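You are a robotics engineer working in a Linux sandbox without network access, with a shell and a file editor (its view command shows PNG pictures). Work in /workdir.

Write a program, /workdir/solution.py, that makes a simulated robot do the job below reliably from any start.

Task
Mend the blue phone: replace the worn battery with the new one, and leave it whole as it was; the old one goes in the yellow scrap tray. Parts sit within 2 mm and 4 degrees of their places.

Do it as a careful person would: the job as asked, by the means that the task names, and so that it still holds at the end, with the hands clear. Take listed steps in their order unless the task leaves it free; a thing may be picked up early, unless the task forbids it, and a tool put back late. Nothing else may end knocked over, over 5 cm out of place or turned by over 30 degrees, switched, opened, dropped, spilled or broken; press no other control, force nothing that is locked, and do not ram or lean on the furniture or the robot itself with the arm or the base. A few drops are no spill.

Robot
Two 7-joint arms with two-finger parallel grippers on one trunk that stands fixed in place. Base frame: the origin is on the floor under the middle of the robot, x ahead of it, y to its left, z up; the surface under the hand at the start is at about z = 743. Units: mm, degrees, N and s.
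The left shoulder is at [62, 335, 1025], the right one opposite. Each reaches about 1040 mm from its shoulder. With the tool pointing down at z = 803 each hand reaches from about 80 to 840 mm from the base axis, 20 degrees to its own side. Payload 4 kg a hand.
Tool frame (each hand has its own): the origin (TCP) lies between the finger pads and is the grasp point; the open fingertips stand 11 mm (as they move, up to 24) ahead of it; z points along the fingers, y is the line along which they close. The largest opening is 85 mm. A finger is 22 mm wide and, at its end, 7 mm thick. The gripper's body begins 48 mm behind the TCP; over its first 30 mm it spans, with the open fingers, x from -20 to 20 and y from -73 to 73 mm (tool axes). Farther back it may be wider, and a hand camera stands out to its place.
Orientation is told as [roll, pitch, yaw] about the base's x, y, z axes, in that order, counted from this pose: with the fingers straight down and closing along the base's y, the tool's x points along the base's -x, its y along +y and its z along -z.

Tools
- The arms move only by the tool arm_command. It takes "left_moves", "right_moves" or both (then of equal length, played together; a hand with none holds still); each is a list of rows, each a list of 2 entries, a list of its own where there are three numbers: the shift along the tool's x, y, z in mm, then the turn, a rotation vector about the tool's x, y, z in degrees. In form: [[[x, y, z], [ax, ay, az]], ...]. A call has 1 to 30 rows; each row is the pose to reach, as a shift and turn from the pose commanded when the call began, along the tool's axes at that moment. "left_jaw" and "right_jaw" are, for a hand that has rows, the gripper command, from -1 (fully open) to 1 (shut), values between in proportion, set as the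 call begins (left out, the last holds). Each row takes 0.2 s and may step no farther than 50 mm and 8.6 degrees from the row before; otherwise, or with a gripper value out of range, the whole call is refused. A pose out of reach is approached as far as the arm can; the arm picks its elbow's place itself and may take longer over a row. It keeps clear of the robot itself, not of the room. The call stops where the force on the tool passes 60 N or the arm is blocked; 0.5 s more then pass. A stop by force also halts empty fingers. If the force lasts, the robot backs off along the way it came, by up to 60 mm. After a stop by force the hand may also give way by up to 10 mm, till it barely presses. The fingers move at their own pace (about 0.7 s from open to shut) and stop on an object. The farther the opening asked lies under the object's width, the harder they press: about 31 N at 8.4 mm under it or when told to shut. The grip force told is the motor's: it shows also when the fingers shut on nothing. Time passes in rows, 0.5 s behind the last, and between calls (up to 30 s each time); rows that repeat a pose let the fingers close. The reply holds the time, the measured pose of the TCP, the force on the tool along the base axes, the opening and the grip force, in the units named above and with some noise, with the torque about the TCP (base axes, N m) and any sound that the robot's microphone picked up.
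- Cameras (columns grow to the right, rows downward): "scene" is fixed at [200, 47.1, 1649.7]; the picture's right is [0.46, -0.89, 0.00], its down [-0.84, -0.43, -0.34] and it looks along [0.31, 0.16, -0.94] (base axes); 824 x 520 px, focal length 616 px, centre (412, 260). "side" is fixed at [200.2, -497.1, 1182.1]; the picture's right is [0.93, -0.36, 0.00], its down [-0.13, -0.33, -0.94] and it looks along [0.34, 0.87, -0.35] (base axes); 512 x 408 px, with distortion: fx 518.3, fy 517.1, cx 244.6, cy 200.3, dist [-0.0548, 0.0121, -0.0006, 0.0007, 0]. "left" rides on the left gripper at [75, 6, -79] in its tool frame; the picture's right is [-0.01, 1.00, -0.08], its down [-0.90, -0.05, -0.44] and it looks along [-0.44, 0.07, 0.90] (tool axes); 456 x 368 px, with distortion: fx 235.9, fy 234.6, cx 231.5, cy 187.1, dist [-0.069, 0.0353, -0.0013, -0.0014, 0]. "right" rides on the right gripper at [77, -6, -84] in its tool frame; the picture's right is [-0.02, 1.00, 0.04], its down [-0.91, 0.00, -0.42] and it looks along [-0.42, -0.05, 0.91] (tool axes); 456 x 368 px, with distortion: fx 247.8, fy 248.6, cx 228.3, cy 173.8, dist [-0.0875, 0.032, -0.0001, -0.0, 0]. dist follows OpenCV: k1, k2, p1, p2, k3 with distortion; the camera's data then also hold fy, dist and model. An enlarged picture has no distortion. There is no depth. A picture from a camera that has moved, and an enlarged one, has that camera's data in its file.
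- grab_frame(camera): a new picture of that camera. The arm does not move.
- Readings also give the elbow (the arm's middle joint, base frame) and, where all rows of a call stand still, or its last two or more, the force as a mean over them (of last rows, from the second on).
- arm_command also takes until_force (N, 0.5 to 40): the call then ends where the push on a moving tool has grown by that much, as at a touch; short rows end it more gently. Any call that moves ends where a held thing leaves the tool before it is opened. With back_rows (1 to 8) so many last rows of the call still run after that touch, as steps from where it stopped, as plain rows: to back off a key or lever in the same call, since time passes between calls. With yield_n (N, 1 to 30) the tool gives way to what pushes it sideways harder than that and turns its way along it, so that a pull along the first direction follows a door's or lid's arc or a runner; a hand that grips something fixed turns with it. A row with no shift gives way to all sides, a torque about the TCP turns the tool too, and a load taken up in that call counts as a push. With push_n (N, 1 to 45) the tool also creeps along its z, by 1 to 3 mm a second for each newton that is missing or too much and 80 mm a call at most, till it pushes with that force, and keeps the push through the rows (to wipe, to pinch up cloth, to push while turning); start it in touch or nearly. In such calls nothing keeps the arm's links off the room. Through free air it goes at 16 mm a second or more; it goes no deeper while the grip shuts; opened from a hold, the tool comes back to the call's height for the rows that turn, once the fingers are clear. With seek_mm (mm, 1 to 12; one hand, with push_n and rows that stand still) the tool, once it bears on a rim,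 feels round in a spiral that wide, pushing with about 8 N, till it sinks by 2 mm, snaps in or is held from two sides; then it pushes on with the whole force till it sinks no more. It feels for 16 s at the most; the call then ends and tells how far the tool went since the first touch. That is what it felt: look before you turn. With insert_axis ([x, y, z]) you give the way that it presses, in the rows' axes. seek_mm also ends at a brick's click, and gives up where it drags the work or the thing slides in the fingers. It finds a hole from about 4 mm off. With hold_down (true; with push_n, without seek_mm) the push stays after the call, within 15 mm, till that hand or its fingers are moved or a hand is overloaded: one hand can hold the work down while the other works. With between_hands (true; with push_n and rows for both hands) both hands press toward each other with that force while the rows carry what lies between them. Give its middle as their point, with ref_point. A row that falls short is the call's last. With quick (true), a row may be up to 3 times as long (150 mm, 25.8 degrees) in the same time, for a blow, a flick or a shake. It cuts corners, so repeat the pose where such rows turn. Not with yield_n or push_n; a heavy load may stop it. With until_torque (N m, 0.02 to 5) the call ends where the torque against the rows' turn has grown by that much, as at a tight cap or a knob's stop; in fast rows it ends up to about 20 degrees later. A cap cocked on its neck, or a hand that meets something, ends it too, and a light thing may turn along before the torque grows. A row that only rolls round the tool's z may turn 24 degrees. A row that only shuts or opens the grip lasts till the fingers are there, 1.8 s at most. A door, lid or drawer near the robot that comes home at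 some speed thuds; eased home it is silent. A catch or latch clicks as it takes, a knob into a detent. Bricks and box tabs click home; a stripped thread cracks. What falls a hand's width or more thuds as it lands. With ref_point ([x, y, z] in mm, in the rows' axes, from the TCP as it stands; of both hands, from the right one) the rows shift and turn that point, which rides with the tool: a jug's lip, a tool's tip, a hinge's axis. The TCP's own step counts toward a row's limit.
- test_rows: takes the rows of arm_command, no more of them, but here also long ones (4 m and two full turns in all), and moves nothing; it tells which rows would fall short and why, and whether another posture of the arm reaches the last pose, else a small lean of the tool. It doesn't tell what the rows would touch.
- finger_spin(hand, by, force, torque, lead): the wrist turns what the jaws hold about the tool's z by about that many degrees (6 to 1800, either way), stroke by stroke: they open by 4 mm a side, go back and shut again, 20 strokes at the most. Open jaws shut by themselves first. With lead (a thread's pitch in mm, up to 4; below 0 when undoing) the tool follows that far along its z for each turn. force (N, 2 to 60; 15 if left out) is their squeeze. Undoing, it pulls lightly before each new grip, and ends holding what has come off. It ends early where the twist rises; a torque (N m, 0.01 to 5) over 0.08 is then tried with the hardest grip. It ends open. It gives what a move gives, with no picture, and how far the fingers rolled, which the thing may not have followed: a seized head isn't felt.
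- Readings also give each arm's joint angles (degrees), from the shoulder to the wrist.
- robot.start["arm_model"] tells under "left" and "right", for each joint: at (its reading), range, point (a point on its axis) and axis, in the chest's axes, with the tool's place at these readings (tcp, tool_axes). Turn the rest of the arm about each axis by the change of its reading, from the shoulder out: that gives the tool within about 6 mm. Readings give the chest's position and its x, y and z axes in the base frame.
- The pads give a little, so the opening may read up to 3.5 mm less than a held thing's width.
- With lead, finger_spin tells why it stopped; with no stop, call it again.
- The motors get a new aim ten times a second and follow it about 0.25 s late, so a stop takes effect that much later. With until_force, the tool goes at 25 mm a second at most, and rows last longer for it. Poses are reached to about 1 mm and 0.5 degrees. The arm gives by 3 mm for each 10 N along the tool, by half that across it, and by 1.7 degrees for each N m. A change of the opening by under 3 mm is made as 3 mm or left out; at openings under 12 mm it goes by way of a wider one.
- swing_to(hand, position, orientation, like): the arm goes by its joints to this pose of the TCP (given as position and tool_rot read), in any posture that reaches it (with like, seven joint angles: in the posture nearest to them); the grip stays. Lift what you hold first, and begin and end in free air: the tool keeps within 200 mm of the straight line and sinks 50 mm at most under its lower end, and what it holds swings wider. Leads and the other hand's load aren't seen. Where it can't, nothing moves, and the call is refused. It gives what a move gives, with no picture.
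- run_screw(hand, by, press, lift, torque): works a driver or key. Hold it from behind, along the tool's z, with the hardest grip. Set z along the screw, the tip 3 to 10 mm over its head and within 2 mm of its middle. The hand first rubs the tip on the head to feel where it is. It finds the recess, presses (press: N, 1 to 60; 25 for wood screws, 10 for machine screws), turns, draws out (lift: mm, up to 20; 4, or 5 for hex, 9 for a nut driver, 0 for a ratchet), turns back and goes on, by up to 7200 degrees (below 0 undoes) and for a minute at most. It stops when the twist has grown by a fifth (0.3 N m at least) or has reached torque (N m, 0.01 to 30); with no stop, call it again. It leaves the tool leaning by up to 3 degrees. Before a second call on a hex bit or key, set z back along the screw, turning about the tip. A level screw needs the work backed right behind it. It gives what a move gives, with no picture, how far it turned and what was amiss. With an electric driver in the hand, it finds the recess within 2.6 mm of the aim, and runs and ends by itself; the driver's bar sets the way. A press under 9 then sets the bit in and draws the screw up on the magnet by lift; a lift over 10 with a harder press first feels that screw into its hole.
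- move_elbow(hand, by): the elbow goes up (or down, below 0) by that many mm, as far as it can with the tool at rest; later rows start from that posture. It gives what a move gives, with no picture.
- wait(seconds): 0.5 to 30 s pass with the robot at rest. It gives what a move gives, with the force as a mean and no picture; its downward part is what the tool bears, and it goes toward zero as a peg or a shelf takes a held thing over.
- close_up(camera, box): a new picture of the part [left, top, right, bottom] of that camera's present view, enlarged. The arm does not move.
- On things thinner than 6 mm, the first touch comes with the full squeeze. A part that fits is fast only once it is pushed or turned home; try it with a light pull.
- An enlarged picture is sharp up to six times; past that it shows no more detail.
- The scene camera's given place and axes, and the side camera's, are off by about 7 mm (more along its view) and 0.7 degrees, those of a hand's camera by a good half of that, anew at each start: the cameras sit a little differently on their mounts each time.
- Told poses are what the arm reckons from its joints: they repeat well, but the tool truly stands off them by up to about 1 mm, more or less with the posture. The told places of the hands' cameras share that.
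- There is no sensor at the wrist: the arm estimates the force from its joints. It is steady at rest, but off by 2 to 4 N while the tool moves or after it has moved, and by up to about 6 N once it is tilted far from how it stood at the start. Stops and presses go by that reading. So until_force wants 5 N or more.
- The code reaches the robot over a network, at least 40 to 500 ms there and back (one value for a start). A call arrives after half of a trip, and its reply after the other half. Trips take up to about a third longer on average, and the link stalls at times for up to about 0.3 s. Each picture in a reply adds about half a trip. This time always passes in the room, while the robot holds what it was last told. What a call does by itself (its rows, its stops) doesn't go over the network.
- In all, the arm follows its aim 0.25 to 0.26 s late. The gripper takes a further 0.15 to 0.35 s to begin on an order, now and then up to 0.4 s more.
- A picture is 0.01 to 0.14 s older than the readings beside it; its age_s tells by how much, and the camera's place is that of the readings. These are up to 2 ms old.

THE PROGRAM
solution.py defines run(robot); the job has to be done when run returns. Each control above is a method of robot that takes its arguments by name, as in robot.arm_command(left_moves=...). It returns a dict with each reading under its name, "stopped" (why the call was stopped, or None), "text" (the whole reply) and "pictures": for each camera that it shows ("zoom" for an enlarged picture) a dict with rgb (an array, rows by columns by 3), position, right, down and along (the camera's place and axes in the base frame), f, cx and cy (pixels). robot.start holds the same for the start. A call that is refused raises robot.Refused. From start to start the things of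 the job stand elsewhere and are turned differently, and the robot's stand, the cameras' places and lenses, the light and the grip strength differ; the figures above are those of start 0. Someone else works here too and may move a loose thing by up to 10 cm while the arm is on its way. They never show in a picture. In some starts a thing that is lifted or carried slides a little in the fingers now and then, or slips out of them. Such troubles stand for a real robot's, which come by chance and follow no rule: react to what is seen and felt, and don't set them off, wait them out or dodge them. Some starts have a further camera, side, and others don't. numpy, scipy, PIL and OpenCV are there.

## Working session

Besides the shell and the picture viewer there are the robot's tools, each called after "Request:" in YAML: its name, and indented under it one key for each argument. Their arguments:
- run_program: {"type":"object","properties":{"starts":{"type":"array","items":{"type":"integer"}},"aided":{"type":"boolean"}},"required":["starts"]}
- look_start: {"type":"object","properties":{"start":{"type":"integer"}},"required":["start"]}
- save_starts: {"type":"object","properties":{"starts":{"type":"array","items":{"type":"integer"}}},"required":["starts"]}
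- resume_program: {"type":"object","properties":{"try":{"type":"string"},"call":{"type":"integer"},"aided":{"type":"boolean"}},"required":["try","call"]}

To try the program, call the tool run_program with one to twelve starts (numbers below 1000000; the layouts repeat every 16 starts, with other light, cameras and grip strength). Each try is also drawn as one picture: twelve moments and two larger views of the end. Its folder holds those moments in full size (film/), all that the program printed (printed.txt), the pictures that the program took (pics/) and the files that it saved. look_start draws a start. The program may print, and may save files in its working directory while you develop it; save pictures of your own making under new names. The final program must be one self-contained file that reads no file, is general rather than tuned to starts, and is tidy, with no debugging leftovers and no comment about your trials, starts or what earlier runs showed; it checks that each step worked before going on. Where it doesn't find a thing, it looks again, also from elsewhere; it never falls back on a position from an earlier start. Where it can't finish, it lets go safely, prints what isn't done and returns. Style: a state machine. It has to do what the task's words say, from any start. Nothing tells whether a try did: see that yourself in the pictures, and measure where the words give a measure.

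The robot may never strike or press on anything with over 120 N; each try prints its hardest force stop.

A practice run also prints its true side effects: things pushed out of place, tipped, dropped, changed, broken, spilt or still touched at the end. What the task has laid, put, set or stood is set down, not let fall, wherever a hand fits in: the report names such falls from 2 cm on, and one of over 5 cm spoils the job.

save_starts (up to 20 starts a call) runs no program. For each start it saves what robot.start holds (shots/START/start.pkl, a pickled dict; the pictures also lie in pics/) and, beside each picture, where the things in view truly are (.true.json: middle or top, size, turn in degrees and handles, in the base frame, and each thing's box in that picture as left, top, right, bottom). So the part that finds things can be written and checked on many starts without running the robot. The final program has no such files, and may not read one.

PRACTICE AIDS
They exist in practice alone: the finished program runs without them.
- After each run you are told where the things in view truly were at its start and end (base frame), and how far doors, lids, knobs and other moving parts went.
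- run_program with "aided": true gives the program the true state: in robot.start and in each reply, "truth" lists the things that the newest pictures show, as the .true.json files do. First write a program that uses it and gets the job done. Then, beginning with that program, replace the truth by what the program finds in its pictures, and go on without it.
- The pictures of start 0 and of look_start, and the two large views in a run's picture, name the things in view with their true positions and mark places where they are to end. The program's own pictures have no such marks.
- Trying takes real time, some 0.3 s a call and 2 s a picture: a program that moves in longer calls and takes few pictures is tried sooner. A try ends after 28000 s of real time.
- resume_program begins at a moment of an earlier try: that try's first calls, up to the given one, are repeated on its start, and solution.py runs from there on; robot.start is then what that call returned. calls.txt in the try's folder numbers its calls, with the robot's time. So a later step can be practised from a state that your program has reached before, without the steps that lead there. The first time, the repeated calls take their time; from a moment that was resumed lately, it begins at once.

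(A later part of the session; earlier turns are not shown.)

```bash
cd /workdir && ls && cat build.sh && wc -l src/* && cat src/f_job.py
```

```text
build.sh
keep
pics
runs
shots
solution.py
src
start0
tools
v
x.py
#!/bin/bash
# ./build.sh [final]
cd /workdir
cat src/a_base.py src/dev_head.py src/b_hand.py src/c_view.py src/d_find.py src/e_bench.py src/f_job.py > solution.py
[ "$1" = final ] && sed -i '/#dev$/d' solution.py
python3 -c "exec(open('solution.py').read())" && wc -l solution.py
   71 src/a_base.py
  192 src/b_hand.py
   88 src/c_view.py
  240 src/d_find.py
   91 src/dev_collect.py
    9 src/dev_head.py
   18 src/dev_x.py
   84 src/e_bench.py
  720 src/f_job.py
   41 src/t_drag.py
   28 src/t_drop.py
   16 src/t_frame.py
 1598 total
# ---------------------------------------------------------------- the job

BENCH_HEIGHT = 743.0    # roughly; the true height is found by touch
PHONE_HEIGHT = 37.0     # of the closed phone's top over the bench
TRAY_RIM = 22.0
TRAY_FLOOR = 3.5
WIDE_OPEN = 85.0
FIRM, GENTLE = 20.0, 3.0    # how far under a part's width the fingers are told to close
LEANS = (0, 5, -5, 10, -10, 15, -15, 20, -20, 25, -25, 30, -30, 35, 40)
UPENDING_LEAN = -22.0       # of the hand that takes a part to stand it on end
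UPENDED_HEIGHT = 46.0       # of the fingertips while that hand lies almost level
HAND_HULL = [[100, 0, -81], [0, 73, -60], [0, -73, -60], [60, 0, -300], [-60, 0, -300]]
HOLDER_BLOCKS = [(86, 43, 8), (12, 64, 7), (76, 35, 27), (96, 8, 22)]    # half length, half width, height


class Part:
    """A part of the phone. Its seat (x, z) is told from the closed phone's top, its grip (x, depth) from its own."""

    def __init__(self, name, face, scale, size, seat, grip, below=None, snaps=True):
        self.name, self.face, self.below, self.snaps = name, face, below, snaps
        self.length, self.width, self.thickness = np.multiply(size, scale)
        self.half = np.array([self.length, self.width]) / 2
        self.seat = shift(seat[0] * scale, 0, seat[1] * scale)
        self.grip = shift(grip[0] * scale, 0, -grip[1] * scale)
        self.shape = face       # what it shows from above
        self.pose = None        # where it was last seen
        self.in_tool = None     # how it lies in the fingers
        self.fast = False       # whether it sticks in its seat
        self.pulls = 0          # how often it has been pulled at
        self.missed = []        # the grips that did not hold it

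    def span(self, grip):
        """The part's size between the fingers."""
        return self.length if abs(grip[0, 1]) > 0.7 else self.width

    def grips(self):
        """Where the fingertips can take the part, each with how much worse that is than the usual grip."""
        usual, about = self.grip, turn(z=180)
        if usual[0, 3] < -self.length / 3:
            return [(usual, 0), (about @ usual, 40)]
        across = [(shift(x * self.length) @ usual, 150 * abs(x)) for x in (0, 0.28, -0.28)]
        if self.length < WIDE_OPEN - 12:
            across.append((usual @ turn(z=90), 35))
        return across + [(spot @ about, cost + 12) for spot, cost in across]


def offset(target, pose):
    """How far the pose is off the target: sideways and upwards (mm), in turn and in tilt (degrees)."""
    miss = inverse(target) @ pose
    return np.hypot(*miss[:2, 3]), miss[2, 3], abs(yaw_of(miss)), tilt_of(miss)


class Job:
    """Each state is a method that returns the next state; moves lists which part has still to go where."""

    def __init__(self, robot):
        self.robot = robot
        self.hands = [Hand(robot, side) for side in ("left", "right")]
        self.hand = None
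        self.scale = 1.0
        self.moves = None
        self.troubles = 0

    def run(self):
        state = self.survey
        while state:
            say('== ' + state.__name__ + (' ' + self.part.name + '>' + self.moves[0][1] if self.moves else ''))  #dev
            try:
                state = state()
            except (Trouble, self.robot.Refused) as trouble:
                say('TROUBLE %s' % trouble)  #dev
                print(f"{state.__name__}: {trouble}")
                self.troubles += 1
                state = None if state == self.give_up else self.recover if self.troubles < 12 else self.give_up

    @property
    def part(self):
        return self.moves[0][0]

    @property
    def place(self):
        return self.moves[0][1]

    # ------------------------------------------------------------ states: getting ready

    def survey(self):
        """Finds the phone, the new battery and the tray from afar, and chooses the arm."""
        for hand in self.hands:
            self.stand_aside(hand)
        for picture in self.far_views():
            guess = flat(600, 0, BENCH_HEIGHT + PHONE_HEIGHT, 0)
            cover = search(picture, COVER_SHAPE, 1, guess, 480, 180, (0.93, 1, 1.07), (100, 1))
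            if cover:
                break
        else:
            raise Trouble("the phone is not to be seen")
        self.set_phone(picture.at_height(cover.pose, guess[2, 3]))
        self.overview = picture
        battery = search(picture, NEW_SHAPE, 1, level(self.phone, self.bench + 18), 350, 180, (0.95, 1.05), (100, 1))
        tray = find_tray(picture, level(self.phone, self.bench + TRAY_RIM), 380)
        self.battery_guess = picture.at_height(battery.pose, self.bench + 18) if battery else self.phone
        self.tray, self.tray_half = tray or (level(self.phone, self.bench + TRAY_RIM), np.zeros(2))

        def strain(hand):
            farthest = max(np.linalg.norm(p[:2, 3] - hand.shoulder[:2]) for p in (self.battery_guess, self.tray))
            return not hand.reaches(tool_at(self.phone, 0)), farthest > ARM_REACH + 140

        self.hand = min(self.hands, key=strain)
        self.eye = Eye(self.hand)
        return self.measure

    def measure(self):
        """Looks at the cover from several sides and touches it: that gives its pose, its size and the camera's mount."""
        hand, seen_at = self.hand, self.phone
        self.overlook(self.phone)
        picture = self.eye.wide()
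        sightings = [search(picture, COVER_SHAPE, 1, self.phone, 80, 15, (0.9, 0.95, 1, 1.05, 1.1), (50, 2))]
        for yaw, height in ((-60, 60), (60, 60), (0, 18)):
            if not sightings[-1]:
                break
            pose = calibrate(sightings, self.phone[2, 3], 10)[2]
            self.go(self.stance(pose @ flat(0, 0, height, yaw), WIDE_OPEN), WIDE_OPEN)
            sightings.append(search(self.eye.close(pose, (85, 50)), COVER_SHAPE, 1, pose, 25, 5,
                                    (0.85, 0.9, 0.95, 1, 1.05, 1.1, 1.15), (50, 2)))
        if not sightings[-1]:
            raise Trouble("the hand's camera does not show the cover")
        pose = calibrate(sightings, self.phone[2, 3], 10)[2]
        if not self.touch(tool_at(pose, 0), 12, 15):
            raise Trouble("the cover is not where it was seen")
        self.eye.mount, self.scale, pose = calibrate(sightings, hand.pose[2, 3] - tip_length(0), 0.02)
        say('cal s%.3f %s %s mount %s res %s grip %.0f' % (self.scale, hand.side, d6(np.eye(4), pose, 4), d6(np.eye(4), self.eye.mount), np.round([np.median(abs(g.edges.misses(g.picture.told @ self.eye.mount, pose, self.scale))) for g in sightings], 2), hand.reply[hand.side + '_finger_force']))  #dev
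        self.set_phone(pose)
        self.holder = pose
        self.plan_moves(pose @ inverse(seen_at))
        return self.locate

    def set_phone(self, pose):
        self.phone = pose
        self.bench = pose[2, 3] - PHONE_HEIGHT * self.scale
        self.ahead = flat(*pose[:2, 3], self.bench, (yaw_of(pose) + 45) % 90 - 45)

    def plan_moves(self, correction):
        scale = self.scale
        self.bay = Part("battery bay", BAY_SHAPE, scale, (90, 40, 3.5), (-10.2, -9.1), (0, 0))
        self.worn = Part("worn battery", WORN_SHAPE, scale, (62.4, 40, 4.9), (-10.2, -4.2), (0, 4.2), self.bay, False)
        self.new = Part("new battery", NEW_SHAPE, scale, (62.4, 40, 4.9), (-10.2, -4.2), (0, 4.2), self.bay, False)
        self.link = Part("flex link", LINK_SHAPE, scale, (90, 14, 4.4), (-10.2, -3.2), (-46, 3.7), self.worn)
        self.frame = Part("inner frame", FRAME_SHAPE, scale, (120.6, 55, 7.3), (0, -1.8), (0, 5.8), self.link)
        self.cover = Part("back cover", COVER_SHAPE, scale, (125, 59.4, 9.1), (0, 0), (0, 6.2), self.frame)
        for part in (self.bay, self.worn, self.link, self.frame, self.cover):
            part.pose, part.fast = self.phone @ part.seat, True
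        self.new.pose, self.tray = correction @ self.battery_guess, correction @ self.tray
        self.overview.camera = correction @ self.overview.camera
        self.room = Room(self.overview, level(self.phone, self.bench))
        self.moves = [(self.cover, "bench"), (self.frame, "bench"), (self.link, "bench"), (self.worn, "tray"),
                      (self.bay, "stays"),
                      (self.new, "seat"), (self.link, "seat"), (self.frame, "seat"), (self.cover, "seat")]

    # ------------------------------------------------------------ states: taking a part up

    def locate(self):
        """Finds the part; if it sticks in the phone, the phone has first to sit firmly in its holder."""
        part = self.part
        if self.place == "tray":
            self.see_tray()
        self.find(part)
        if not part.fast:
            return self.next_move if self.place == "tray" and self.lies_in_tray(part) else self.pick
        say('seat %s' % d6(self.holder @ part.seat, part.pose))  #dev
        aside, up, twist, tilt = offset(self.holder @ part.seat, part.pose)
        if 0.45 < up < 4 and aside < 2.5 and tilt < 2:
            self.press_home(part)
            self.find(part)
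            aside, up, twist, tilt = offset(self.holder @ part.seat, part.pose)
        if self.place != "seat" and (aside > 2.5 or up > 1.5 or twist > 2 or tilt > 2):
            self.moves.insert(0, (self.with_chassis(part), "holder"))
            raise Trouble("the phone has shifted in its holder")
        if self.place == "stays":
            self.phone = level(part.pose @ inverse(part.seat), self.phone[2, 3])
            self.link.below = self.new
            return self.next_move
        return self.loosen

    def with_chassis(self, top):
        """The whole phone as one part, known by what lies uppermost in it."""
        x, z = top.seat[[0, 2], 3] / self.scale
        whole = Part("phone", top.shape, self.scale, (125, 59.4, 12.6 + z), (x, z), (-x, 12.3 + z))
        whole.pose, whole.in_tool = top.pose, top.in_tool
        top.pose, top.fast = self.holder @ top.seat, True
        return whole

    def pick(self):
        """Takes a loose part. The link is so low that the fingers feel their way down to what it lies on."""
        part = self.part
        if part.shape is not part.face and part in self.room.taken:
            return self.turn_over
        grip = self.choose_grip(part)
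        if not grip or len(part.missed) >= 2:
            return self.drag
        tool, spot = grip
        part.missed.append(spot)
        self.straddle(part, tool, beyond=5 if part is self.link else 0)
        if self.hand.pose[2, 3] - tool[2, 3] > -part.grip[2, 3] - 2.5:
            raise Trouble(f"the fingers find no room beside the {part.name}")
        self.hand.ease()
        self.hand.grip(part.span(spot), GENTLE)
        return self.lift

    def drag(self):
        """Slides a part that is hemmed in out into the open, with the fingertips on top of it."""
        hand, part = self.hand, self.part
        part.missed = []
        self.room.taken.pop(part, None)
        tool = self.stance(flat(*part.pose[:3, 3], yaw_of(self.ahead)), 0)
        if np.all(np.abs((inverse(self.tray) @ part.pose)[:2, 3]) < self.tray_half):
            way = shift(*(self.tray - part.pose)[:2, 3])
        else:
            way = next((way for way in self.room.ways_out(part.pose, part.half) if self.usable(way @ tool)), shift())
        if not self.touch(tool, 10, 8):
            raise Trouble(f"the {part.name} is not where it was seen")
        hand.slide(way, 10)
        say('drag %s F%s' % (d6(np.eye(4), way, 4), hand.force.round()))  #dev
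        part.pose = level(way @ part.pose)
        return self.locate

    def turn_over(self):
        """Stands a part that lies on its face on end, lowers it well past upright and lets it tip onto its back."""
        hand, part = self.hand, self.part
        if (inverse(self.room.taken.pop(part)[0]) @ part.pose)[0, 0] < 0:
            part.pose = part.pose @ turn(z=180)
        heel = level(part.pose) @ shift(-part.half[0])
        self.straddle(part, tool_at(heel @ shift(part.length - 10, 0, -part.thickness), part.width, UPENDING_LEAN), 5)
        hand.ease()
        hand.grip(part.width, GENTLE)
        hand.play([raised(swung(hand.aim, heel, turn(y=-angle)), 5) for angle in range(0, 103, 6)])
        hand.descend(raised(hand.aim, -5 - part.thickness), 5, 5)
        along = np.sqrt((part.length - 8) ** 2 - UPENDED_HEIGHT ** 2)
        lowest = apply(heel, [-along, 0, UPENDED_HEIGHT - part.thickness])
        hand.move(shift(*lowest - self.tips(hand.aim)) @ hand.aim, step=4)
        say('laid F%s %.1f' % (hand.force.round(), hand.opening))  #dev
        hand.open(part.width + 16)
        hand.move(raised(hand.aim, 60), step=10)
        part.pose, part.shape = heel @ shift(-part.half[0]), part.face
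        return self.locate

    def loosen(self):
        """Frees the part while a finger holds the chassis down, since the holder lets go of that easily."""
        part = self.part
        part.pulls += 1
        method = {self.cover: self.pry_cover, self.frame: self.pry_frame}.get(part, self.lever_out)
        method(part, 1 if part.pulls % 2 else -1)
        return self.lift

    def pry_cover(self, cover, side):
        """With the hand rolled, one pad grips the chassis and the other the cover; then both take the cover."""
        hand = self.hand
        seam = level(cover.pose) @ shift(z=-cover.thickness) @ turn(x=4 * side)
        start = self.roll_apart(cover, seam, side)
        hand.move(swung(start, seam, turn(x=2.5 * side)))
        hand.open(cover.width + 8)
        hand.steer(tool_at(level(cover.pose) @ cover.grip, cover.width))
        hand.grip(cover.width, FIRM)

    def pry_frame(self, frame, side):
        """The fingertips come to stand on the narrow ledge that the chassis has round the frame."""
        ledge = level(frame.pose) @ shift(z=0.9 - frame.thickness)
        self.straighten(frame, self.roll_apart(frame, ledge, side))

    def roll_apart(self, part, spot, side):
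        """Grips at the spot, bears down and rolls until the snap fit pops; returns the pose before the roll."""
        hand = self.hand
        self.straddle(part, tool_at(spot, part.width))
        hand.grip(part.width, FIRM)
        start = hand.aim
        for angles in (range(0, 6), range(6, 8), range(8, 10), range(10, 12)):
            hand.play([swung(raised(start, -4), spot, turn(x=angle * side)) for angle in angles])
            say('roll %d F%.0f' % (angles[-1] * side, hand.force[2]))  #dev
< truncated lines 309-446 >
...t into its seat, watched by the camera; where it stays high, tries a little to each side."""
        hand, part = self.hand, self.part
        target = self.target(part)
        if not self.hover(part, target) or self.place == "seat" and not self.suits_seat(part):
            raise Trouble(f"the {part.name} has slid in the fingers")
        hand.sounds.clear()
        nudges = [(0, 0), (0.6, 0), (-0.6, 0), (0, 0.6), (0, -0.6), (0.6, 0.6), (-0.6, -0.6), (0.6, -0.6), (-0.6, 0.6)]
        for _ in range(9):
            aim = target @ shift(*nudges[0])
            hand.descend(aim @ inverse(part.in_tool), part.thickness + 2, 5)
            self.see_held(part)
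            say('insert %s' % d6(target, part.pose))  #dev
            aside, up, twist, tilt = offset(aim, part.pose)
            is_down = up < (3.2 if part.snaps else 1.4) and tilt < (4 if part is self.link else 1.5)
            is_true = aside < 0.7 and twist < 0.7
            if is_down and (is_true or part not in (self.link, self.frame)):
                if part in (self.new, self.frame, self.cover):
                    hand.press(20, 2.0)
                    part.in_tool = inverse(hand.pose) @ part.pose
                elif part is self.link and not hand.heard_it_catch():
                    hand.ease(gap=1.5)
                break
            if is_true:
                nudges.pop(0)
            hand.move(raised(hand.aim, hand.lag() + 5), step=3)
            self.see_held(part)
        else:
            hand.descend(target @ inverse(part.in_tool), part.thickness + 2, 5)
        self.release(part)
        return self.fasten

    def fasten(self):
        """Presses the part home with the fingertips, and checks how it sits."""
        part = self.part
        self.check_seat(part, 4.5, 3.0)
        self.press_home(part)
        self.check_seat(part, 1.0 if self.hand.heard_it_catch() or not part.snaps else 0.5, 1.4)
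        return self.next_move

    def press_home(self, part):
        self.touch(tool_at(level(part.pose), 0), 3, 5)
        if not any(self.hand.press(50) for _ in range(6)):
            raise Trouble(f"the {part.name} keeps giving way")

    def check_seat(self, part, proud, slant):
        part.fast = self.place == "seat" and self.hand.heard_it_catch()
        self.find(part)
        say('sits %s' % d6(self.phone @ part.seat, part.pose))  #dev
        aside, up, twist, tilt = offset(self.target(part), part.pose)
        if aside > (2.0 if self.place == "holder" else 1.3) or up > proud or twist > 2.4 or tilt > slant:
            raise Trouble(f"the {part.name} does not sit right")

    def next_move(self):
        part, place = self.moves.pop(0)
        if place != "holder":
            self.troubles = 0
        elif self.part.pulls >= 6:
            return self.give_up
        return self.locate if self.moves else self.finish

    def finish(self):
        self.withdraw()
        print("The battery is replaced, the phone is closed and the worn battery lies in the tray.")

    # ------------------------------------------------------------ states: when something went wrong

    def recover(self):
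        if self.hand:
            self.rise()
        if not self.moves:
            return self.survey if self.moves is None else None
        if self.hand.held_width:
            if self.part.in_tool is not None:
                self.part.pose = self.hand.pose @ self.part.in_tool
            return self.lift
        self.part.in_tool = None
        return self.locate

    def give_up(self):
        if self.moves is None:
            print("Not done: the phone has not been opened.")
        else:
            print("Not done: " + ", ".join(f"{part.name} to the {place}" for part, place in self.moves if place != "stays"))
        if self.hand and self.hand.held_width:
            self.hand.descend(self.hand.pose, 0, self.hand.pose[2, 3] - self.bench)
            self.hand.open(self.hand.opening + 8)
        if self.hand:
            self.withdraw()

    # ------------------------------------------------------------ moving about

    def usable(self, tool, margin=5.0):
        """Whether the arm reaches the pose, and the hand keeps off the leaflet that leans back behind the phone."""
        hull = apply(inverse(self.ahead) @ tool, HAND_HULL)
        return self.hand.reaches(tool, margin) and np.all(hull[:, 0] - 0.3 * hull[:, 2] < 105 - margin)

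    def stance(self, spot, opening):
        """The tool over the spot, leaning only as far as it must."""
        for lean in LEANS:
            if self.usable(tool_at(spot, opening, lean), 0):
                return tool_at(spot, opening, lean)
        raise Trouble("that place is out of reach")

    def choose_grip(self, part):
        """The tool's pose and its spot on the part, best upright and good also for the seat; None if out of reach."""
        pose, choices = part.pose if tilt_of(part.pose) > 2.5 else level(part.pose), []
        for spot, cost in part.grips():
            cost += 45 * sum(np.allclose(np.abs(spot[:3, :3]), np.abs(other[:3, :3])) and spot[0, 3] == other[0, 3]
                             for other in part.missed)
            for lean in LEANS:
                grip = tool_at(spot, part.span(spot), lean)
                if self.usable(pose @ grip):
                    unfit = not self.usable(self.phone @ part.seat @ grip)
                    blocked = self.is_blocked(pose @ grip, part.span(spot), part)
                    slant = tilt_of(pose @ grip @ turn(x=180))
                    choices.append((cost + slant + 35 * unfit + 80 * blocked, pose @ grip, spot))
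        return min(choices, key=lambda choice: choice[0])[1:] if choices else None

    def is_blocked(self, tool, span, part):
        """Whether an open fingertip would meet the holder, the tray's wall or another part."""
        blocks = [(level(self.holder, self.bench + height), half) for *half, height in np.multiply(HOLDER_BLOCKS, self.scale)]
        blocks += [block for other, block in self.room.taken.items() if other is not part]
        for side in (-1, 1):
            blocks.append((self.tray @ shift(x=side * (self.tray_half[0] - 3)), (7, self.tray_half[1])))
            blocks.append((self.tray @ shift(y=side * (self.tray_half[1] - 3)), (self.tray_half[0], 7)))
        tips = [[x, side * (span / 2 + y), tip_length(span)] for x in (-10, 0, 10) for y in (1, 13) for side in (-1, 1)]
        for top, half in blocks:
            points = apply(inverse(top) @ tool, tips)
            if np.any(np.all(np.abs(points[:, :2]) < half, 1) & (points[:, 2] < 0)):
                return True
        return False

    def carrying_height(self, part):
        return self.phone[2, 3] + part.thickness + 7

    def tips(self, tool):
        return apply(tool, [0, 0, tip_length(self.hand.opening)])

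    def rise(self):
        missing = self.phone[2, 3] + 8 - self.tips(self.hand.aim)[2]
        if missing > 0:
            self.hand.move(raised(self.hand.aim, missing), step=8)

    def go(self, tool, opening=None):
        """Brings the tool to the pose over the top of everything on the bench; the fingers get longer as they close."""
        hand = self.hand
        self.rise()
        hand.move(raised(hand.aim, max(0, self.phone[2, 3] + 33 - hand.aim[2, 3])))
        hand.travel(raised(tool, max(0, self.phone[2, 3] + 33 - tool[2, 3])), opening)
        hand.move(tool, step=10)

    def hover(self, part, target):
        """Carries the part to above the target, low so that it would not fall far, and sees how it lies now."""
        dip = part.half[0] * np.sin(np.radians(tilt_of(target)))
        self.hand.travel(raised(target, self.carrying_height(part) + dip - target[2, 3]) @ inverse(part.in_tool))
        return self.see_held(part)

    def overlook(self, pose, aside=(0, 0)):
        """Brings the camera high above the pose, or as near to that as the arm reaches."""
        spot = flat(*pose[:2, 3], self.bench + 190, yaw_of(self.ahead)) @ shift(aside[0] - 45, aside[1])
        home = np.r_[self.hand.shoulder[:2] + (350, 0) - spot[:2, 3], 0]
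        for share in np.linspace(0, 1, 30):
            tool = tool_at(shift(*home * share) @ spot, WIDE_OPEN, 15)
            if self.usable(tool, 15):
                return self.go(tool, None if self.hand.held_width else WIDE_OPEN)

    def stand_aside(self, hand):
        spot = flat(340, hand.outward * (470 + 40 * (self.troubles % 3)), BENCH_HEIGHT + 285, 0)
        hand.swing(tool_at(spot, WIDE_OPEN), like=[0, 20, 0, 90, 0, 70, 0])

    def withdraw(self):
        self.overlook(self.ahead @ shift(-120))

    def touch(self, tool, start, beyond):
        """Comes down to the tool pose with shut fingers; tells whether they met something."""
        self.go(raised(tool, start + 8), 0)
        if self.hand.opening > 2:
            self.hand.open(0)
        return self.hand.descend(tool, start, beyond)

    def straddle(self, part, tool, beyond=0.0):
        """Feels its way down to the tool pose, with a finger on each side of the part."""
        span = part.span(inverse(part.pose) @ tool)
        in_phone = offset(self.phone @ part.seat, part.pose)[0] < 6
        start = max(part.thickness + 2, 0 if in_phone else self.phone[2, 3] - part.pose[2, 3])
        self.go(raised(tool, start + 10), span + (7 if in_phone and span < 50 else 10))
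        self.hand.descend(tool, start, beyond)
        self.hand.sounds.clear()
        part.in_tool = None

    def release(self, part):
        """Lets go, and makes sure that the part stays behind and does not cling to a finger."""
        hand = self.hand
        hand.ease()
        down, part.pose = hand.aim, hand.pose @ part.in_tool
        height, part.in_tool = part.pose[2, 3], None
        for opening in hand.opening + np.array([1.8, 5, 8, 12] if self.place == "seat" else [6, 9, 12]):
            was = hand.opening  #dev
            hand.open(opening)
            if self.place == "seat": say('opened %.1f %.0fN' % (hand.opening - was, hand.squeeze))  #dev
            if hand.opening < opening - 0.8:
                continue
            hand.move(raised(down, 12), step=4)
            seen = self.see(part, level(part.pose), 12, 8, (0.92, 1, 1.1))
            say('released %s' % (seen and d6(part.pose, seen.pose)))  #dev
            if not seen or seen.pose[2, 3] < height + 3:
                part.pose = seen.pose if seen else part.pose
                return
            hand.move(down, step=4)

    # ------------------------------------------------------------ looking

    def see(self, part, guess, radius, swing, zooms=(1.0,)):
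        picture = self.eye.close(guess, part.half + radius + 4)
        return search_lying(picture, part.shape, self.scale, guess, radius, swing, zooms)

    def see_held(self, part):
        """Measures how the part lies in the fingers, where it may have slid or tipped; tells whether it shows."""
        part.pose = self.hand.pose @ part.in_tool
        picture = self.eye.close(part.pose, part.half + 12)
        for tip in (0, -7, 7, -15, 15, -25, 25):
            guess = swung(part.pose, part.pose @ part.grip, turn(y=tip))
            seen = search(picture, part.shape, self.scale, guess, 12, 3, (0.96, 1, 1.04), enough=0.75)
            if seen:
                part.pose, part.in_tool = seen.pose, inverse(self.hand.pose) @ seen.pose
                return True
        say('NOT SEEN HELD')  #dev
        return False

    def fixed_views(self):
        for camera in ("scene", "side"):
            if camera in self.robot.start["pictures"]:
                yield Picture(self.robot.grab_frame(camera=camera)["pictures"][camera])

    def far_views(self):
        """Pictures of the whole bench: from the fixed cameras, then from each hand held high above it."""
        yield from self.fixed_views()
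        for hand in self.hands:
            hand.travel(tool_at(flat(500, hand.outward * 170, BENCH_HEIGHT + 300, 0), WIDE_OPEN, 30))
            picture = Eye(hand).view
            self.stand_aside(hand)
            yield picture

    def wider_views(self, pose):
        """Pictures of the pose's surroundings, from one place after another."""
        for aside in ((0, 0), (-60, 110), (-60, -110)):
            self.overlook(pose, aside)
            yield self.eye.wide()
        self.stand_aside(self.hand)
        yield from self.fixed_views()

    def look_at(self, part):
        """Measures the part from close above where it is thought to lie; tells whether it is there."""
        for _ in range(3):
            grip = self.choose_grip(part)
            if not grip:
                return False
            tool = grip[0]
            spot = part.pose[:3, 3] + (0, 0, max(15, self.bench + 30 - part.pose[2, 3]))
            tool[:3, 3] += spot - apply(tool, [0, 0, tip_length(WIDE_OPEN)])
            if offset(self.phone, part.pose)[0] < 150:
                tool = raised(tool, max(0, self.phone[2, 3] + 8 - spot[2]))
            self.go(tool, WIDE_OPEN)
            seen = self.see(part, part.pose, 14, 10, (0.94, 1, 1.06))
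            if not seen:
                return False
            aside, up, twist, _ = offset(part.pose, seen.pose)
            part.pose = seen.pose
            if aside < 5 and abs(up) < 5 and twist < 5:
                break
        return True

    def find(self, part):
        if self.look_at(part):
            return
        print(f"looking for the {part.name}")
        around = level(part.pose, self.bench + 15)
        mistakable = part is self.new and self.worn.shape is BATTERY_BACK
        shapes = [part.face, BACKS[part.face]] if part.face in BACKS and not mistakable else [part.face]
        for picture in self.wider_views(around):
            for shape in shapes:
                seen = search_lying(picture, shape, self.scale, around, 260, shape.swing, (0.96, 1.02, 1.1))
                say('search %s' % (seen and '%.2f %s' % (seen.support, d6(self.phone, seen.pose))))  #dev
                if seen and self.bench - 15 < seen.pose[2, 3] < self.phone[2, 3] + 25:
                    part.pose, part.shape = seen.pose, shape
                    if self.look_at(part):
                        return
        raise Trouble(f"the {part.name} is not to be found")

    def see_tray(self):
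        """Makes sure of the tray's place, from above it and else from farther off."""
        for picture in self.wider_views(self.tray):
            tray = find_tray(picture, self.tray, 220)
            say('tray %s' % (tray and '%s %s' % (d6(self.tray, tray[0], 4), tray[1].round())))  #dev
            if tray and tray[1][0] > 42 and tray[1][1] > 52:
                self.tray, self.tray_half = tray
                return
        raise Trouble("the tray is not to be found")


def run(robot):
    try:  #dev
        return Job(robot).run()  #dev
    finally:  #dev
        say('end'); open('log.txt', 'w').write('\n'.join(LOG) + '\n'); pickle.dump(PICS, open('pics.pkl', 'wb'))  #dev
    Job(robot).run()
```

```bash
cd /workdir && cat src/a_base.py src/dev_head.py src/b_hand.py src/c_view.py
```

```text
"""Replaces the worn battery of the blue phone, as a state machine."""
import cv2
import numpy as np
from scipy import ndimage
from scipy.optimize import least_squares
from scipy.spatial.transform import Rotation


class Trouble(Exception):
    """A step did not work."""


class Lost(Trouble):
    """The part that was held has left the fingers."""


# ---------------------------------------------------------------- poses (4 x 4 matrices, mm and degrees)

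def shift(x=0.0, y=0.0, z=0.0):
    pose = np.eye(4)
    pose[:3, 3] = x, y, z
    return pose


def turn(x=0.0, y=0.0, z=0.0):
    pose = np.eye(4)
    pose[:3, :3] = Rotation.from_rotvec([x, y, z], degrees=True).as_matrix()
    return pose


def flat(x, y, z, yaw):
    return shift(x, y, z) @ turn(z=yaw)


def inverse(pose):
    return np.linalg.inv(pose)


def apply(pose, points):
    return np.asarray(points, float) @ pose[:3, :3].T + pose[:3, 3]


def rotation_vector(pose):
    return Rotation.from_matrix(pose[:3, :3]).as_rotvec(degrees=True)


def yaw_of(pose):
    return float(np.degrees(np.arctan2(pose[1, 0], pose[0, 0])))


def tilt_of(pose):
    return float(np.degrees(np.arccos(np.clip(pose[2, 2], -1, 1))))


def level(pose, height=None):
    return flat(*pose[:2, 3], pose[2, 3] if height is None else height, yaw_of(pose))


def wrap(angle):
    return (angle + 180) % 360 - 180


def raised(pose, by):
    return shift(z=by) @ pose


def swung(pose, pivot, rotation):
    """The pose after a rotation that is told in the frame of the pivot."""
    return pivot @ rotation @ inverse(pivot) @ pose


import pickle, re  #dev
np.set_printoptions(linewidth=300)  #dev
LOG, HEARD, PICS, OUT = [], [], [], []  #dev
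def d6(A, B, n=6):  #dev
    d = inverse(A) @ B; v = np.r_[d[:3, 3], rotation_vector(d)]  #dev
    return '(' + ' '.join(re.sub(r'^(-?)0\.', r'\1.', '%.1f' % x) if abs(x) >= 0.05 else '0' for x in (v if n == 6 else v[[0, 1, 2, 5]])) + ')'  #dev
def say(text, hand=None):  #dev
    text += ''.join(' *' + h for h in HEARD); HEARD.clear(); LOG.append('#%d ' % len(PICS) + text)  #dev
def keep(data, mount): PICS.append((LOG[-1] if LOG else '', data, mount))  #dev
# ---------------------------------------------------------------- one arm

FINGERS_DOWN = np.diag([-1.0, 1.0, -1.0])
WRIST_LENGTH = 310.0
ARM_REACH = 708.0


def tip_length(opening):
    """How far the fingertips stand ahead of the TCP; they swing forward on their links as they close."""
    return np.sqrt(57.5 ** 2 - (opening / 2 - 5.5) ** 2) - 33.0


def tool_at(spot, opening, lean=0.0):
    """Tool pose with the fingertips down to the spot, closing along its y, the camera towards its +x.

    With lean the wrist tips back towards the spot's -x, which leaves the pads parallel to its sides.
    """
    corner = 9.0 * abs(np.sin(np.radians(lean)))
    return spot @ shift(z=corner) @ turn(y=-lean) @ turn(x=180) @ shift(z=-tip_length(opening))


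class Hand:
    """Moves one arm, and keeps its commanded pose, its readings and what was heard."""

    def __init__(self, robot, side):
        self.robot, self.side = robot, side
        self.outward = 1 if side == "left" else -1
        self.shoulder = np.array(robot.start["chest position"]) + [62.0, 335.0 * self.outward, 0.0]
        self.sounds = []
        self.held_width = None
        self.trim = np.zeros(5)
        self.read(robot.start)
        self.aim = self.pose

    def read(self, reply):
        self.reply = reply
        self.pose = shift(*reply[self.side + "_position"])
        angles = reply[self.side + "_tool_rot"]
        self.pose[:3, :3] = Rotation.from_euler("xyz", angles, degrees=True).as_matrix() @ FINGERS_DOWN
        self.force = np.array(reply[self.side + "_ft_force"], float)
        self.opening = float(reply[self.side + "_width"])
        self.squeeze = float(reply[self.side + "_finger_force"])
        for line in reply.get("text", "").splitlines():
            if line.startswith("heard"):
                self.sounds += [word.strip() for word in line.split(":", 1)[1].split(",")]
                HEARD.extend(word.strip() for word in line.split(":", 1)[1].split(","))  #dev

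    def check_hold(self):
        if self.held_width and (abs(self.opening - self.held_width) > 4.5 or self.squeeze < 4):
            self.held_width = None
            say('lost z%.0f w%.1f %s' % (self.pose[2, 3], self.opening, getattr(self, 'laststop', None)))  #dev
            raise Lost("the part is not between the fingers")

    def reaches(self, pose, margin=0.0):
        wrist = apply(pose, [0, 0, -WRIST_LENGTH])
        return 250 < np.linalg.norm(wrist - self.shoulder) < ARM_REACH - margin

    def send(self, poses, opening=None, **options):
        steps = [inverse(self.aim) @ pose for pose in poses]
        order = {self.side + "_moves": [[s[:3, 3].tolist(), rotation_vector(s).tolist()] for s in steps]}
        if opening is not None:
            order[self.side + "_jaw"] = float(np.clip(1 - opening / 42.5, -1, 1))
        self.read(self.robot.arm_command(**order, **options))
        self.aim = self.pose if self.reply["stopped"] else poses[-1]
        return self.reply["stopped"]

    def play(self, poses, opening=None):
        """Runs through the poses. A stop because something left the tool counts only if the grip is empty."""
        for _ in range(4):
            stop = self.send(poses, opening)
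            if stop and "left the tool" not in stop:
                raise Trouble("the arm was " + stop)
            self.laststop = stop and 'stop at z%.0f' % self.pose[2, 3]  #dev
            if stop:
                self.send([self.aim] * 2)
            self.check_hold()
            if not stop:
                return
            poses = self.line(poses[-1], 10.0)[:29] + [poses[-1]]
        raise Trouble("the arm keeps being stopped")

    def line(self, goal, step, spin=None):
        """Poses on the straight way to the goal; spin is the turn about the vertical, if not the shortest."""
        spin = 0.0 if spin is None else spin
        rest = rotation_vector(inverse(turn(z=spin) @ self.aim) @ goal)
        way = goal[:3, 3] - self.aim[:3, 3]
        count = int(np.ceil(max(np.linalg.norm(way) / step, (np.linalg.norm(rest) + abs(spin)) / 8, 1e-6)))
        poses = []
        for share in np.arange(1, count + 1) / count:
            pose = turn(z=spin * share) @ self.aim @ turn(*(rest * share))
            pose[:3, 3] = self.aim[:3, 3] + way * share
            poses.append(pose)
        return poses

    def move(self, goal, step=30.0, opening=None, spin=None):
        poses = self.line(goal, step, spin) + [goal]
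        for first in range(0, len(poses), 20):
            self.play(poses[first:first + 20], opening)

    def falls_short(self, poses):
        picked = poses[len(poses) - 1::-4][::-1]
        steps = [inverse(self.aim) @ pose for pose in picked]
        rows = [[s[:3, 3].tolist(), rotation_vector(s).tolist()] for s in steps]
        return "would fall short" in self.robot.test_rows(**{self.side + "_moves": rows})["text"]

    def travel(self, goal, opening=None):
        """Goes through free air, turning whichever way round the wrist allows."""
        across = self.aim[:2, 1], goal[:2, 1]
        spin = wrap(np.degrees(np.arctan2(*across[1][::-1]) - np.arctan2(*across[0][::-1])))
        for way_round in (spin, spin - np.copysign(360, spin)):
            if not self.falls_short(self.line(goal, 30.0, way_round)):
                return self.move(goal, opening=opening, spin=way_round)
        self.move(raised(self.aim, 100), opening=opening)
        self.swing(raised(goal, 100))
        self.move(goal)

    def swing(self, goal, **options):
        angles = Rotation.from_matrix(goal[:3, :3] @ FINGERS_DOWN).as_euler("xyz", degrees=True)
        self.read(self.robot.swing_to(hand=self.side, position=goal[:3, 3].tolist(),
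                                      orientation=angles.tolist(), **options))
        self.aim = self.pose
        self.check_hold()

    def open(self, opening):
        self.held_width = None
        self.play([self.aim] * 4, opening)

    def grip(self, width, squeeze):
        """Closes the fingers to that much under the width, and checks that just such a thing is between them."""
        self.play([self.aim] * 5, max(0.0, width - squeeze))
        say('grip %.1f %.0fN' % (self.opening - width, self.reply[self.side + '_finger_force']))  #dev
        if self.opening > width + 2.0:
            self.open(width + 10)
            raise Trouble("something else is between the fingers")
        self.held_width = width
        self.check_hold()

    def lag(self):
        """How far the tool is held up above its commanded pose."""
        return self.pose[2, 3] - self.aim[2, 3]

    def steer(self, goal, learn=0.7):
        """A short move, corrected sideways and in angle by what the last ones missed."""
        corrected = turn(*self.trim[2:]) @ goal
        corrected[:3, 3] = goal[:3, 3] + (*self.trim[:2], 0)
        self.move(corrected, step=3)
        miss = np.r_[goal[:2, 3] - self.pose[:2, 3], rotation_vector(goal @ inverse(self.pose))]
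        self.trim = np.clip(self.trim + learn * miss, -3, 3)

    def descend(self, goal, start=5.0, beyond=0.0):
        """Goes down from start above the goal to beyond it; stops and returns True where the tool bears lightly."""
        self.move(raised(goal, start + 3), step=10)
        self.trim = np.zeros(5)
        self.steer(raised(goal, start))
        height, lags = start, [self.lag()]
        while height + np.median(lags) > 0.2 - beyond:
            height = max(height - (1.5 if height < 6 else 2.5), -beyond - np.median(lags))
            self.steer(raised(goal, height))
            if self.lag() > np.median(lags) + 2.2:
                LOG.append('touch %s %.1f at %.1f F%.0f' % (np.round(lags, 1), self.lag(), self.pose[2, 3] - goal[2, 3], self.force[2]))  #dev
                return True
            lags.append(self.lag())
        LOG.append('free %s miss %s' % (np.round(lags, 1), d6(goal, self.pose)))  #dev
        return False

    def ease(self, gap=-1.0):
        """Takes most of the push out of a touch, or with a gap all of it."""
        self.move(raised(self.aim, max(self.lag() + gap, 0.0)), step=4)

    def press(self, force, travel=2.5):
        """Pushes straight down until what the tool touches snaps home or sinks too far; True if it bears the force."""
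        start, depth, heard = self.pose, self.lag(), len(self.sounds)
        while depth < 50 and self.force[2] < force and start[2, 3] - self.pose[2, 3] < travel:
            depth += 2.0
            self.steer(raised(start, -depth), learn=np.array([0.7, 0.7, 0, 0, 0.3]))
            if "snap" in self.sounds[heard:]:
                break
        say('press F%.0f %s' % (self.force[2], d6(level(start), level(self.pose), 4)), self)  #dev
        bears = self.force[2] >= force
        self.ease()
        return bears

    def slide(self, way, push):
        """Moves by that shift while it bears down with the push (N), and gives way to what it meets."""
        self.send([self.aim] * 3 + self.line(way @ self.aim, 3.0), push_n=push, yield_n=1.5 * push)
        self.aim = self.pose

    def heard_it_catch(self):
        """Whether the last sound of a snap fit was that of one closing."""
        return [sound for sound in self.sounds if sound in ("snap", "pop")][-1:] == ["snap"]


# ---------------------------------------------------------------- pictures

class Picture:
    """A picture with its camera; mount is the correction to the camera's told pose."""

    def __init__(self, data, mount=np.eye(4)):
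        self.rgb = np.asarray(data["rgb"], np.float32)
        self.told = shift(*data["position"])
        self.told[:3, :3] = Rotation.from_matrix(np.c_[data["right"], data["down"], data["along"]]).as_matrix()
        self.camera = self.told @ mount
        self.focal = np.array([data["f"], data.get("fy", data["f"])])
        self.centre = np.array([data["cx"], data["cy"]])
        self.distortion = data.get("dist") if data.get("dist") is not None else np.zeros(5)
        self.size = np.array(self.rgb.shape[1::-1])
        keep(data, mount)  #dev

    def pixels(self, points):
        local = apply(inverse(self.camera), points)
        x, y = np.moveaxis(local[..., :2] / np.maximum(local[..., 2:], 1.0), -1, 0)
        k1, k2, p1, p2, k3 = self.distortion
        r2 = np.minimum(x * x + y * y, 2.5)
        radial = 1 + r2 * (k1 + r2 * (k2 + r2 * k3))
        bent = np.stack([x * radial + 2 * p1 * x * y + p2 * (r2 + 2 * x * x),
                         y * radial + 2 * p2 * x * y + p1 * (r2 + 2 * y * y)], -1)
        return bent * self.focal + self.centre

    def shows(self, points):
        pixels = self.pixels(points)
        return np.all((pixels > 2) & (pixels < self.size - 2), -1)

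    def colours(self, points, blur=0.0):
        """The colours seen at a two-dimensional array of points."""
        rgb = cv2.GaussianBlur(self.rgb, (0, 0), blur) if blur > 0.4 else self.rgb
        pixels = np.clip(self.pixels(points) - 0.5, -10, 10000).astype(np.float32)
        return cv2.remap(rgb, pixels, None, cv2.INTER_LINEAR, borderMode=cv2.BORDER_REPLICATE)

    def grain(self, point):
        """The size of a pixel, in mm, at that point."""
        return max(apply(inverse(self.camera), point)[2], 10.0) / self.focal[0]

    def nearer(self, pose, zoom):
        """The pose moved along the line of sight until it looks that much larger."""
        return shift(*(self.camera[:3, 3] - pose[:3, 3]) * (1 - 1 / zoom)) @ pose

    def at_height(self, pose, height):
        """The pose moved along the line of sight to that height, and laid level."""
        return level(self.nearer(pose, (self.camera[2, 3] - pose[2, 3]) / (self.camera[2, 3] - height)))

    def plan(self, pose, half, cell):
        """The plane of the pose as seen from straight above: rows go along its x, columns along its y."""
        points = apply(pose, grid(half, cell))
        return self.colours(points, 0.4 * cell / self.grain(pose[:3, 3])), self.shows(points)


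def grid(half, cell):
    x, y = [np.arange(-round(h / cell), round(h / cell) + 1) * cell for h in half]
    return np.stack(np.broadcast_arrays(x[:, None], y[None, :], 0.0), -1)


class Eye:
    """The camera that rides on a hand."""

    def __init__(self, hand):
        self.hand, self.robot = hand, hand.robot
        self.mount = np.eye(4)
        self.view = self.wide()
        self.on_tool = inverse(hand.pose) @ self.view.told

    def rest(self):
        self.hand.read(self.robot.wait(seconds=0.5))
        self.hand.check_hold()

    def wide(self):
        self.rest()
        return Picture(self.robot.grab_frame(camera=self.hand.side)["pictures"][self.hand.side], self.mount)

    def close(self, pose, half):
        """An enlarged picture of a rectangle round the pose."""
        self.view.camera = self.hand.pose @ self.on_tool @ self.mount
        corners = self.view.pixels(apply(pose, [[x * half[0], y * half[1], 0] for x in (-1, 1) for y in (-1, 1)]))
        low, high = np.maximum(corners.min(0), 0), np.minimum(corners.max(0), self.view.size)
        if min(high - low) < 30:
            return self.wide()
        self.rest()
        reply = self.robot.close_up(camera=self.hand.side, box=np.r_[low, high].tolist())
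        return Picture(reply["pictures"]["zoom"], self.mount)
```

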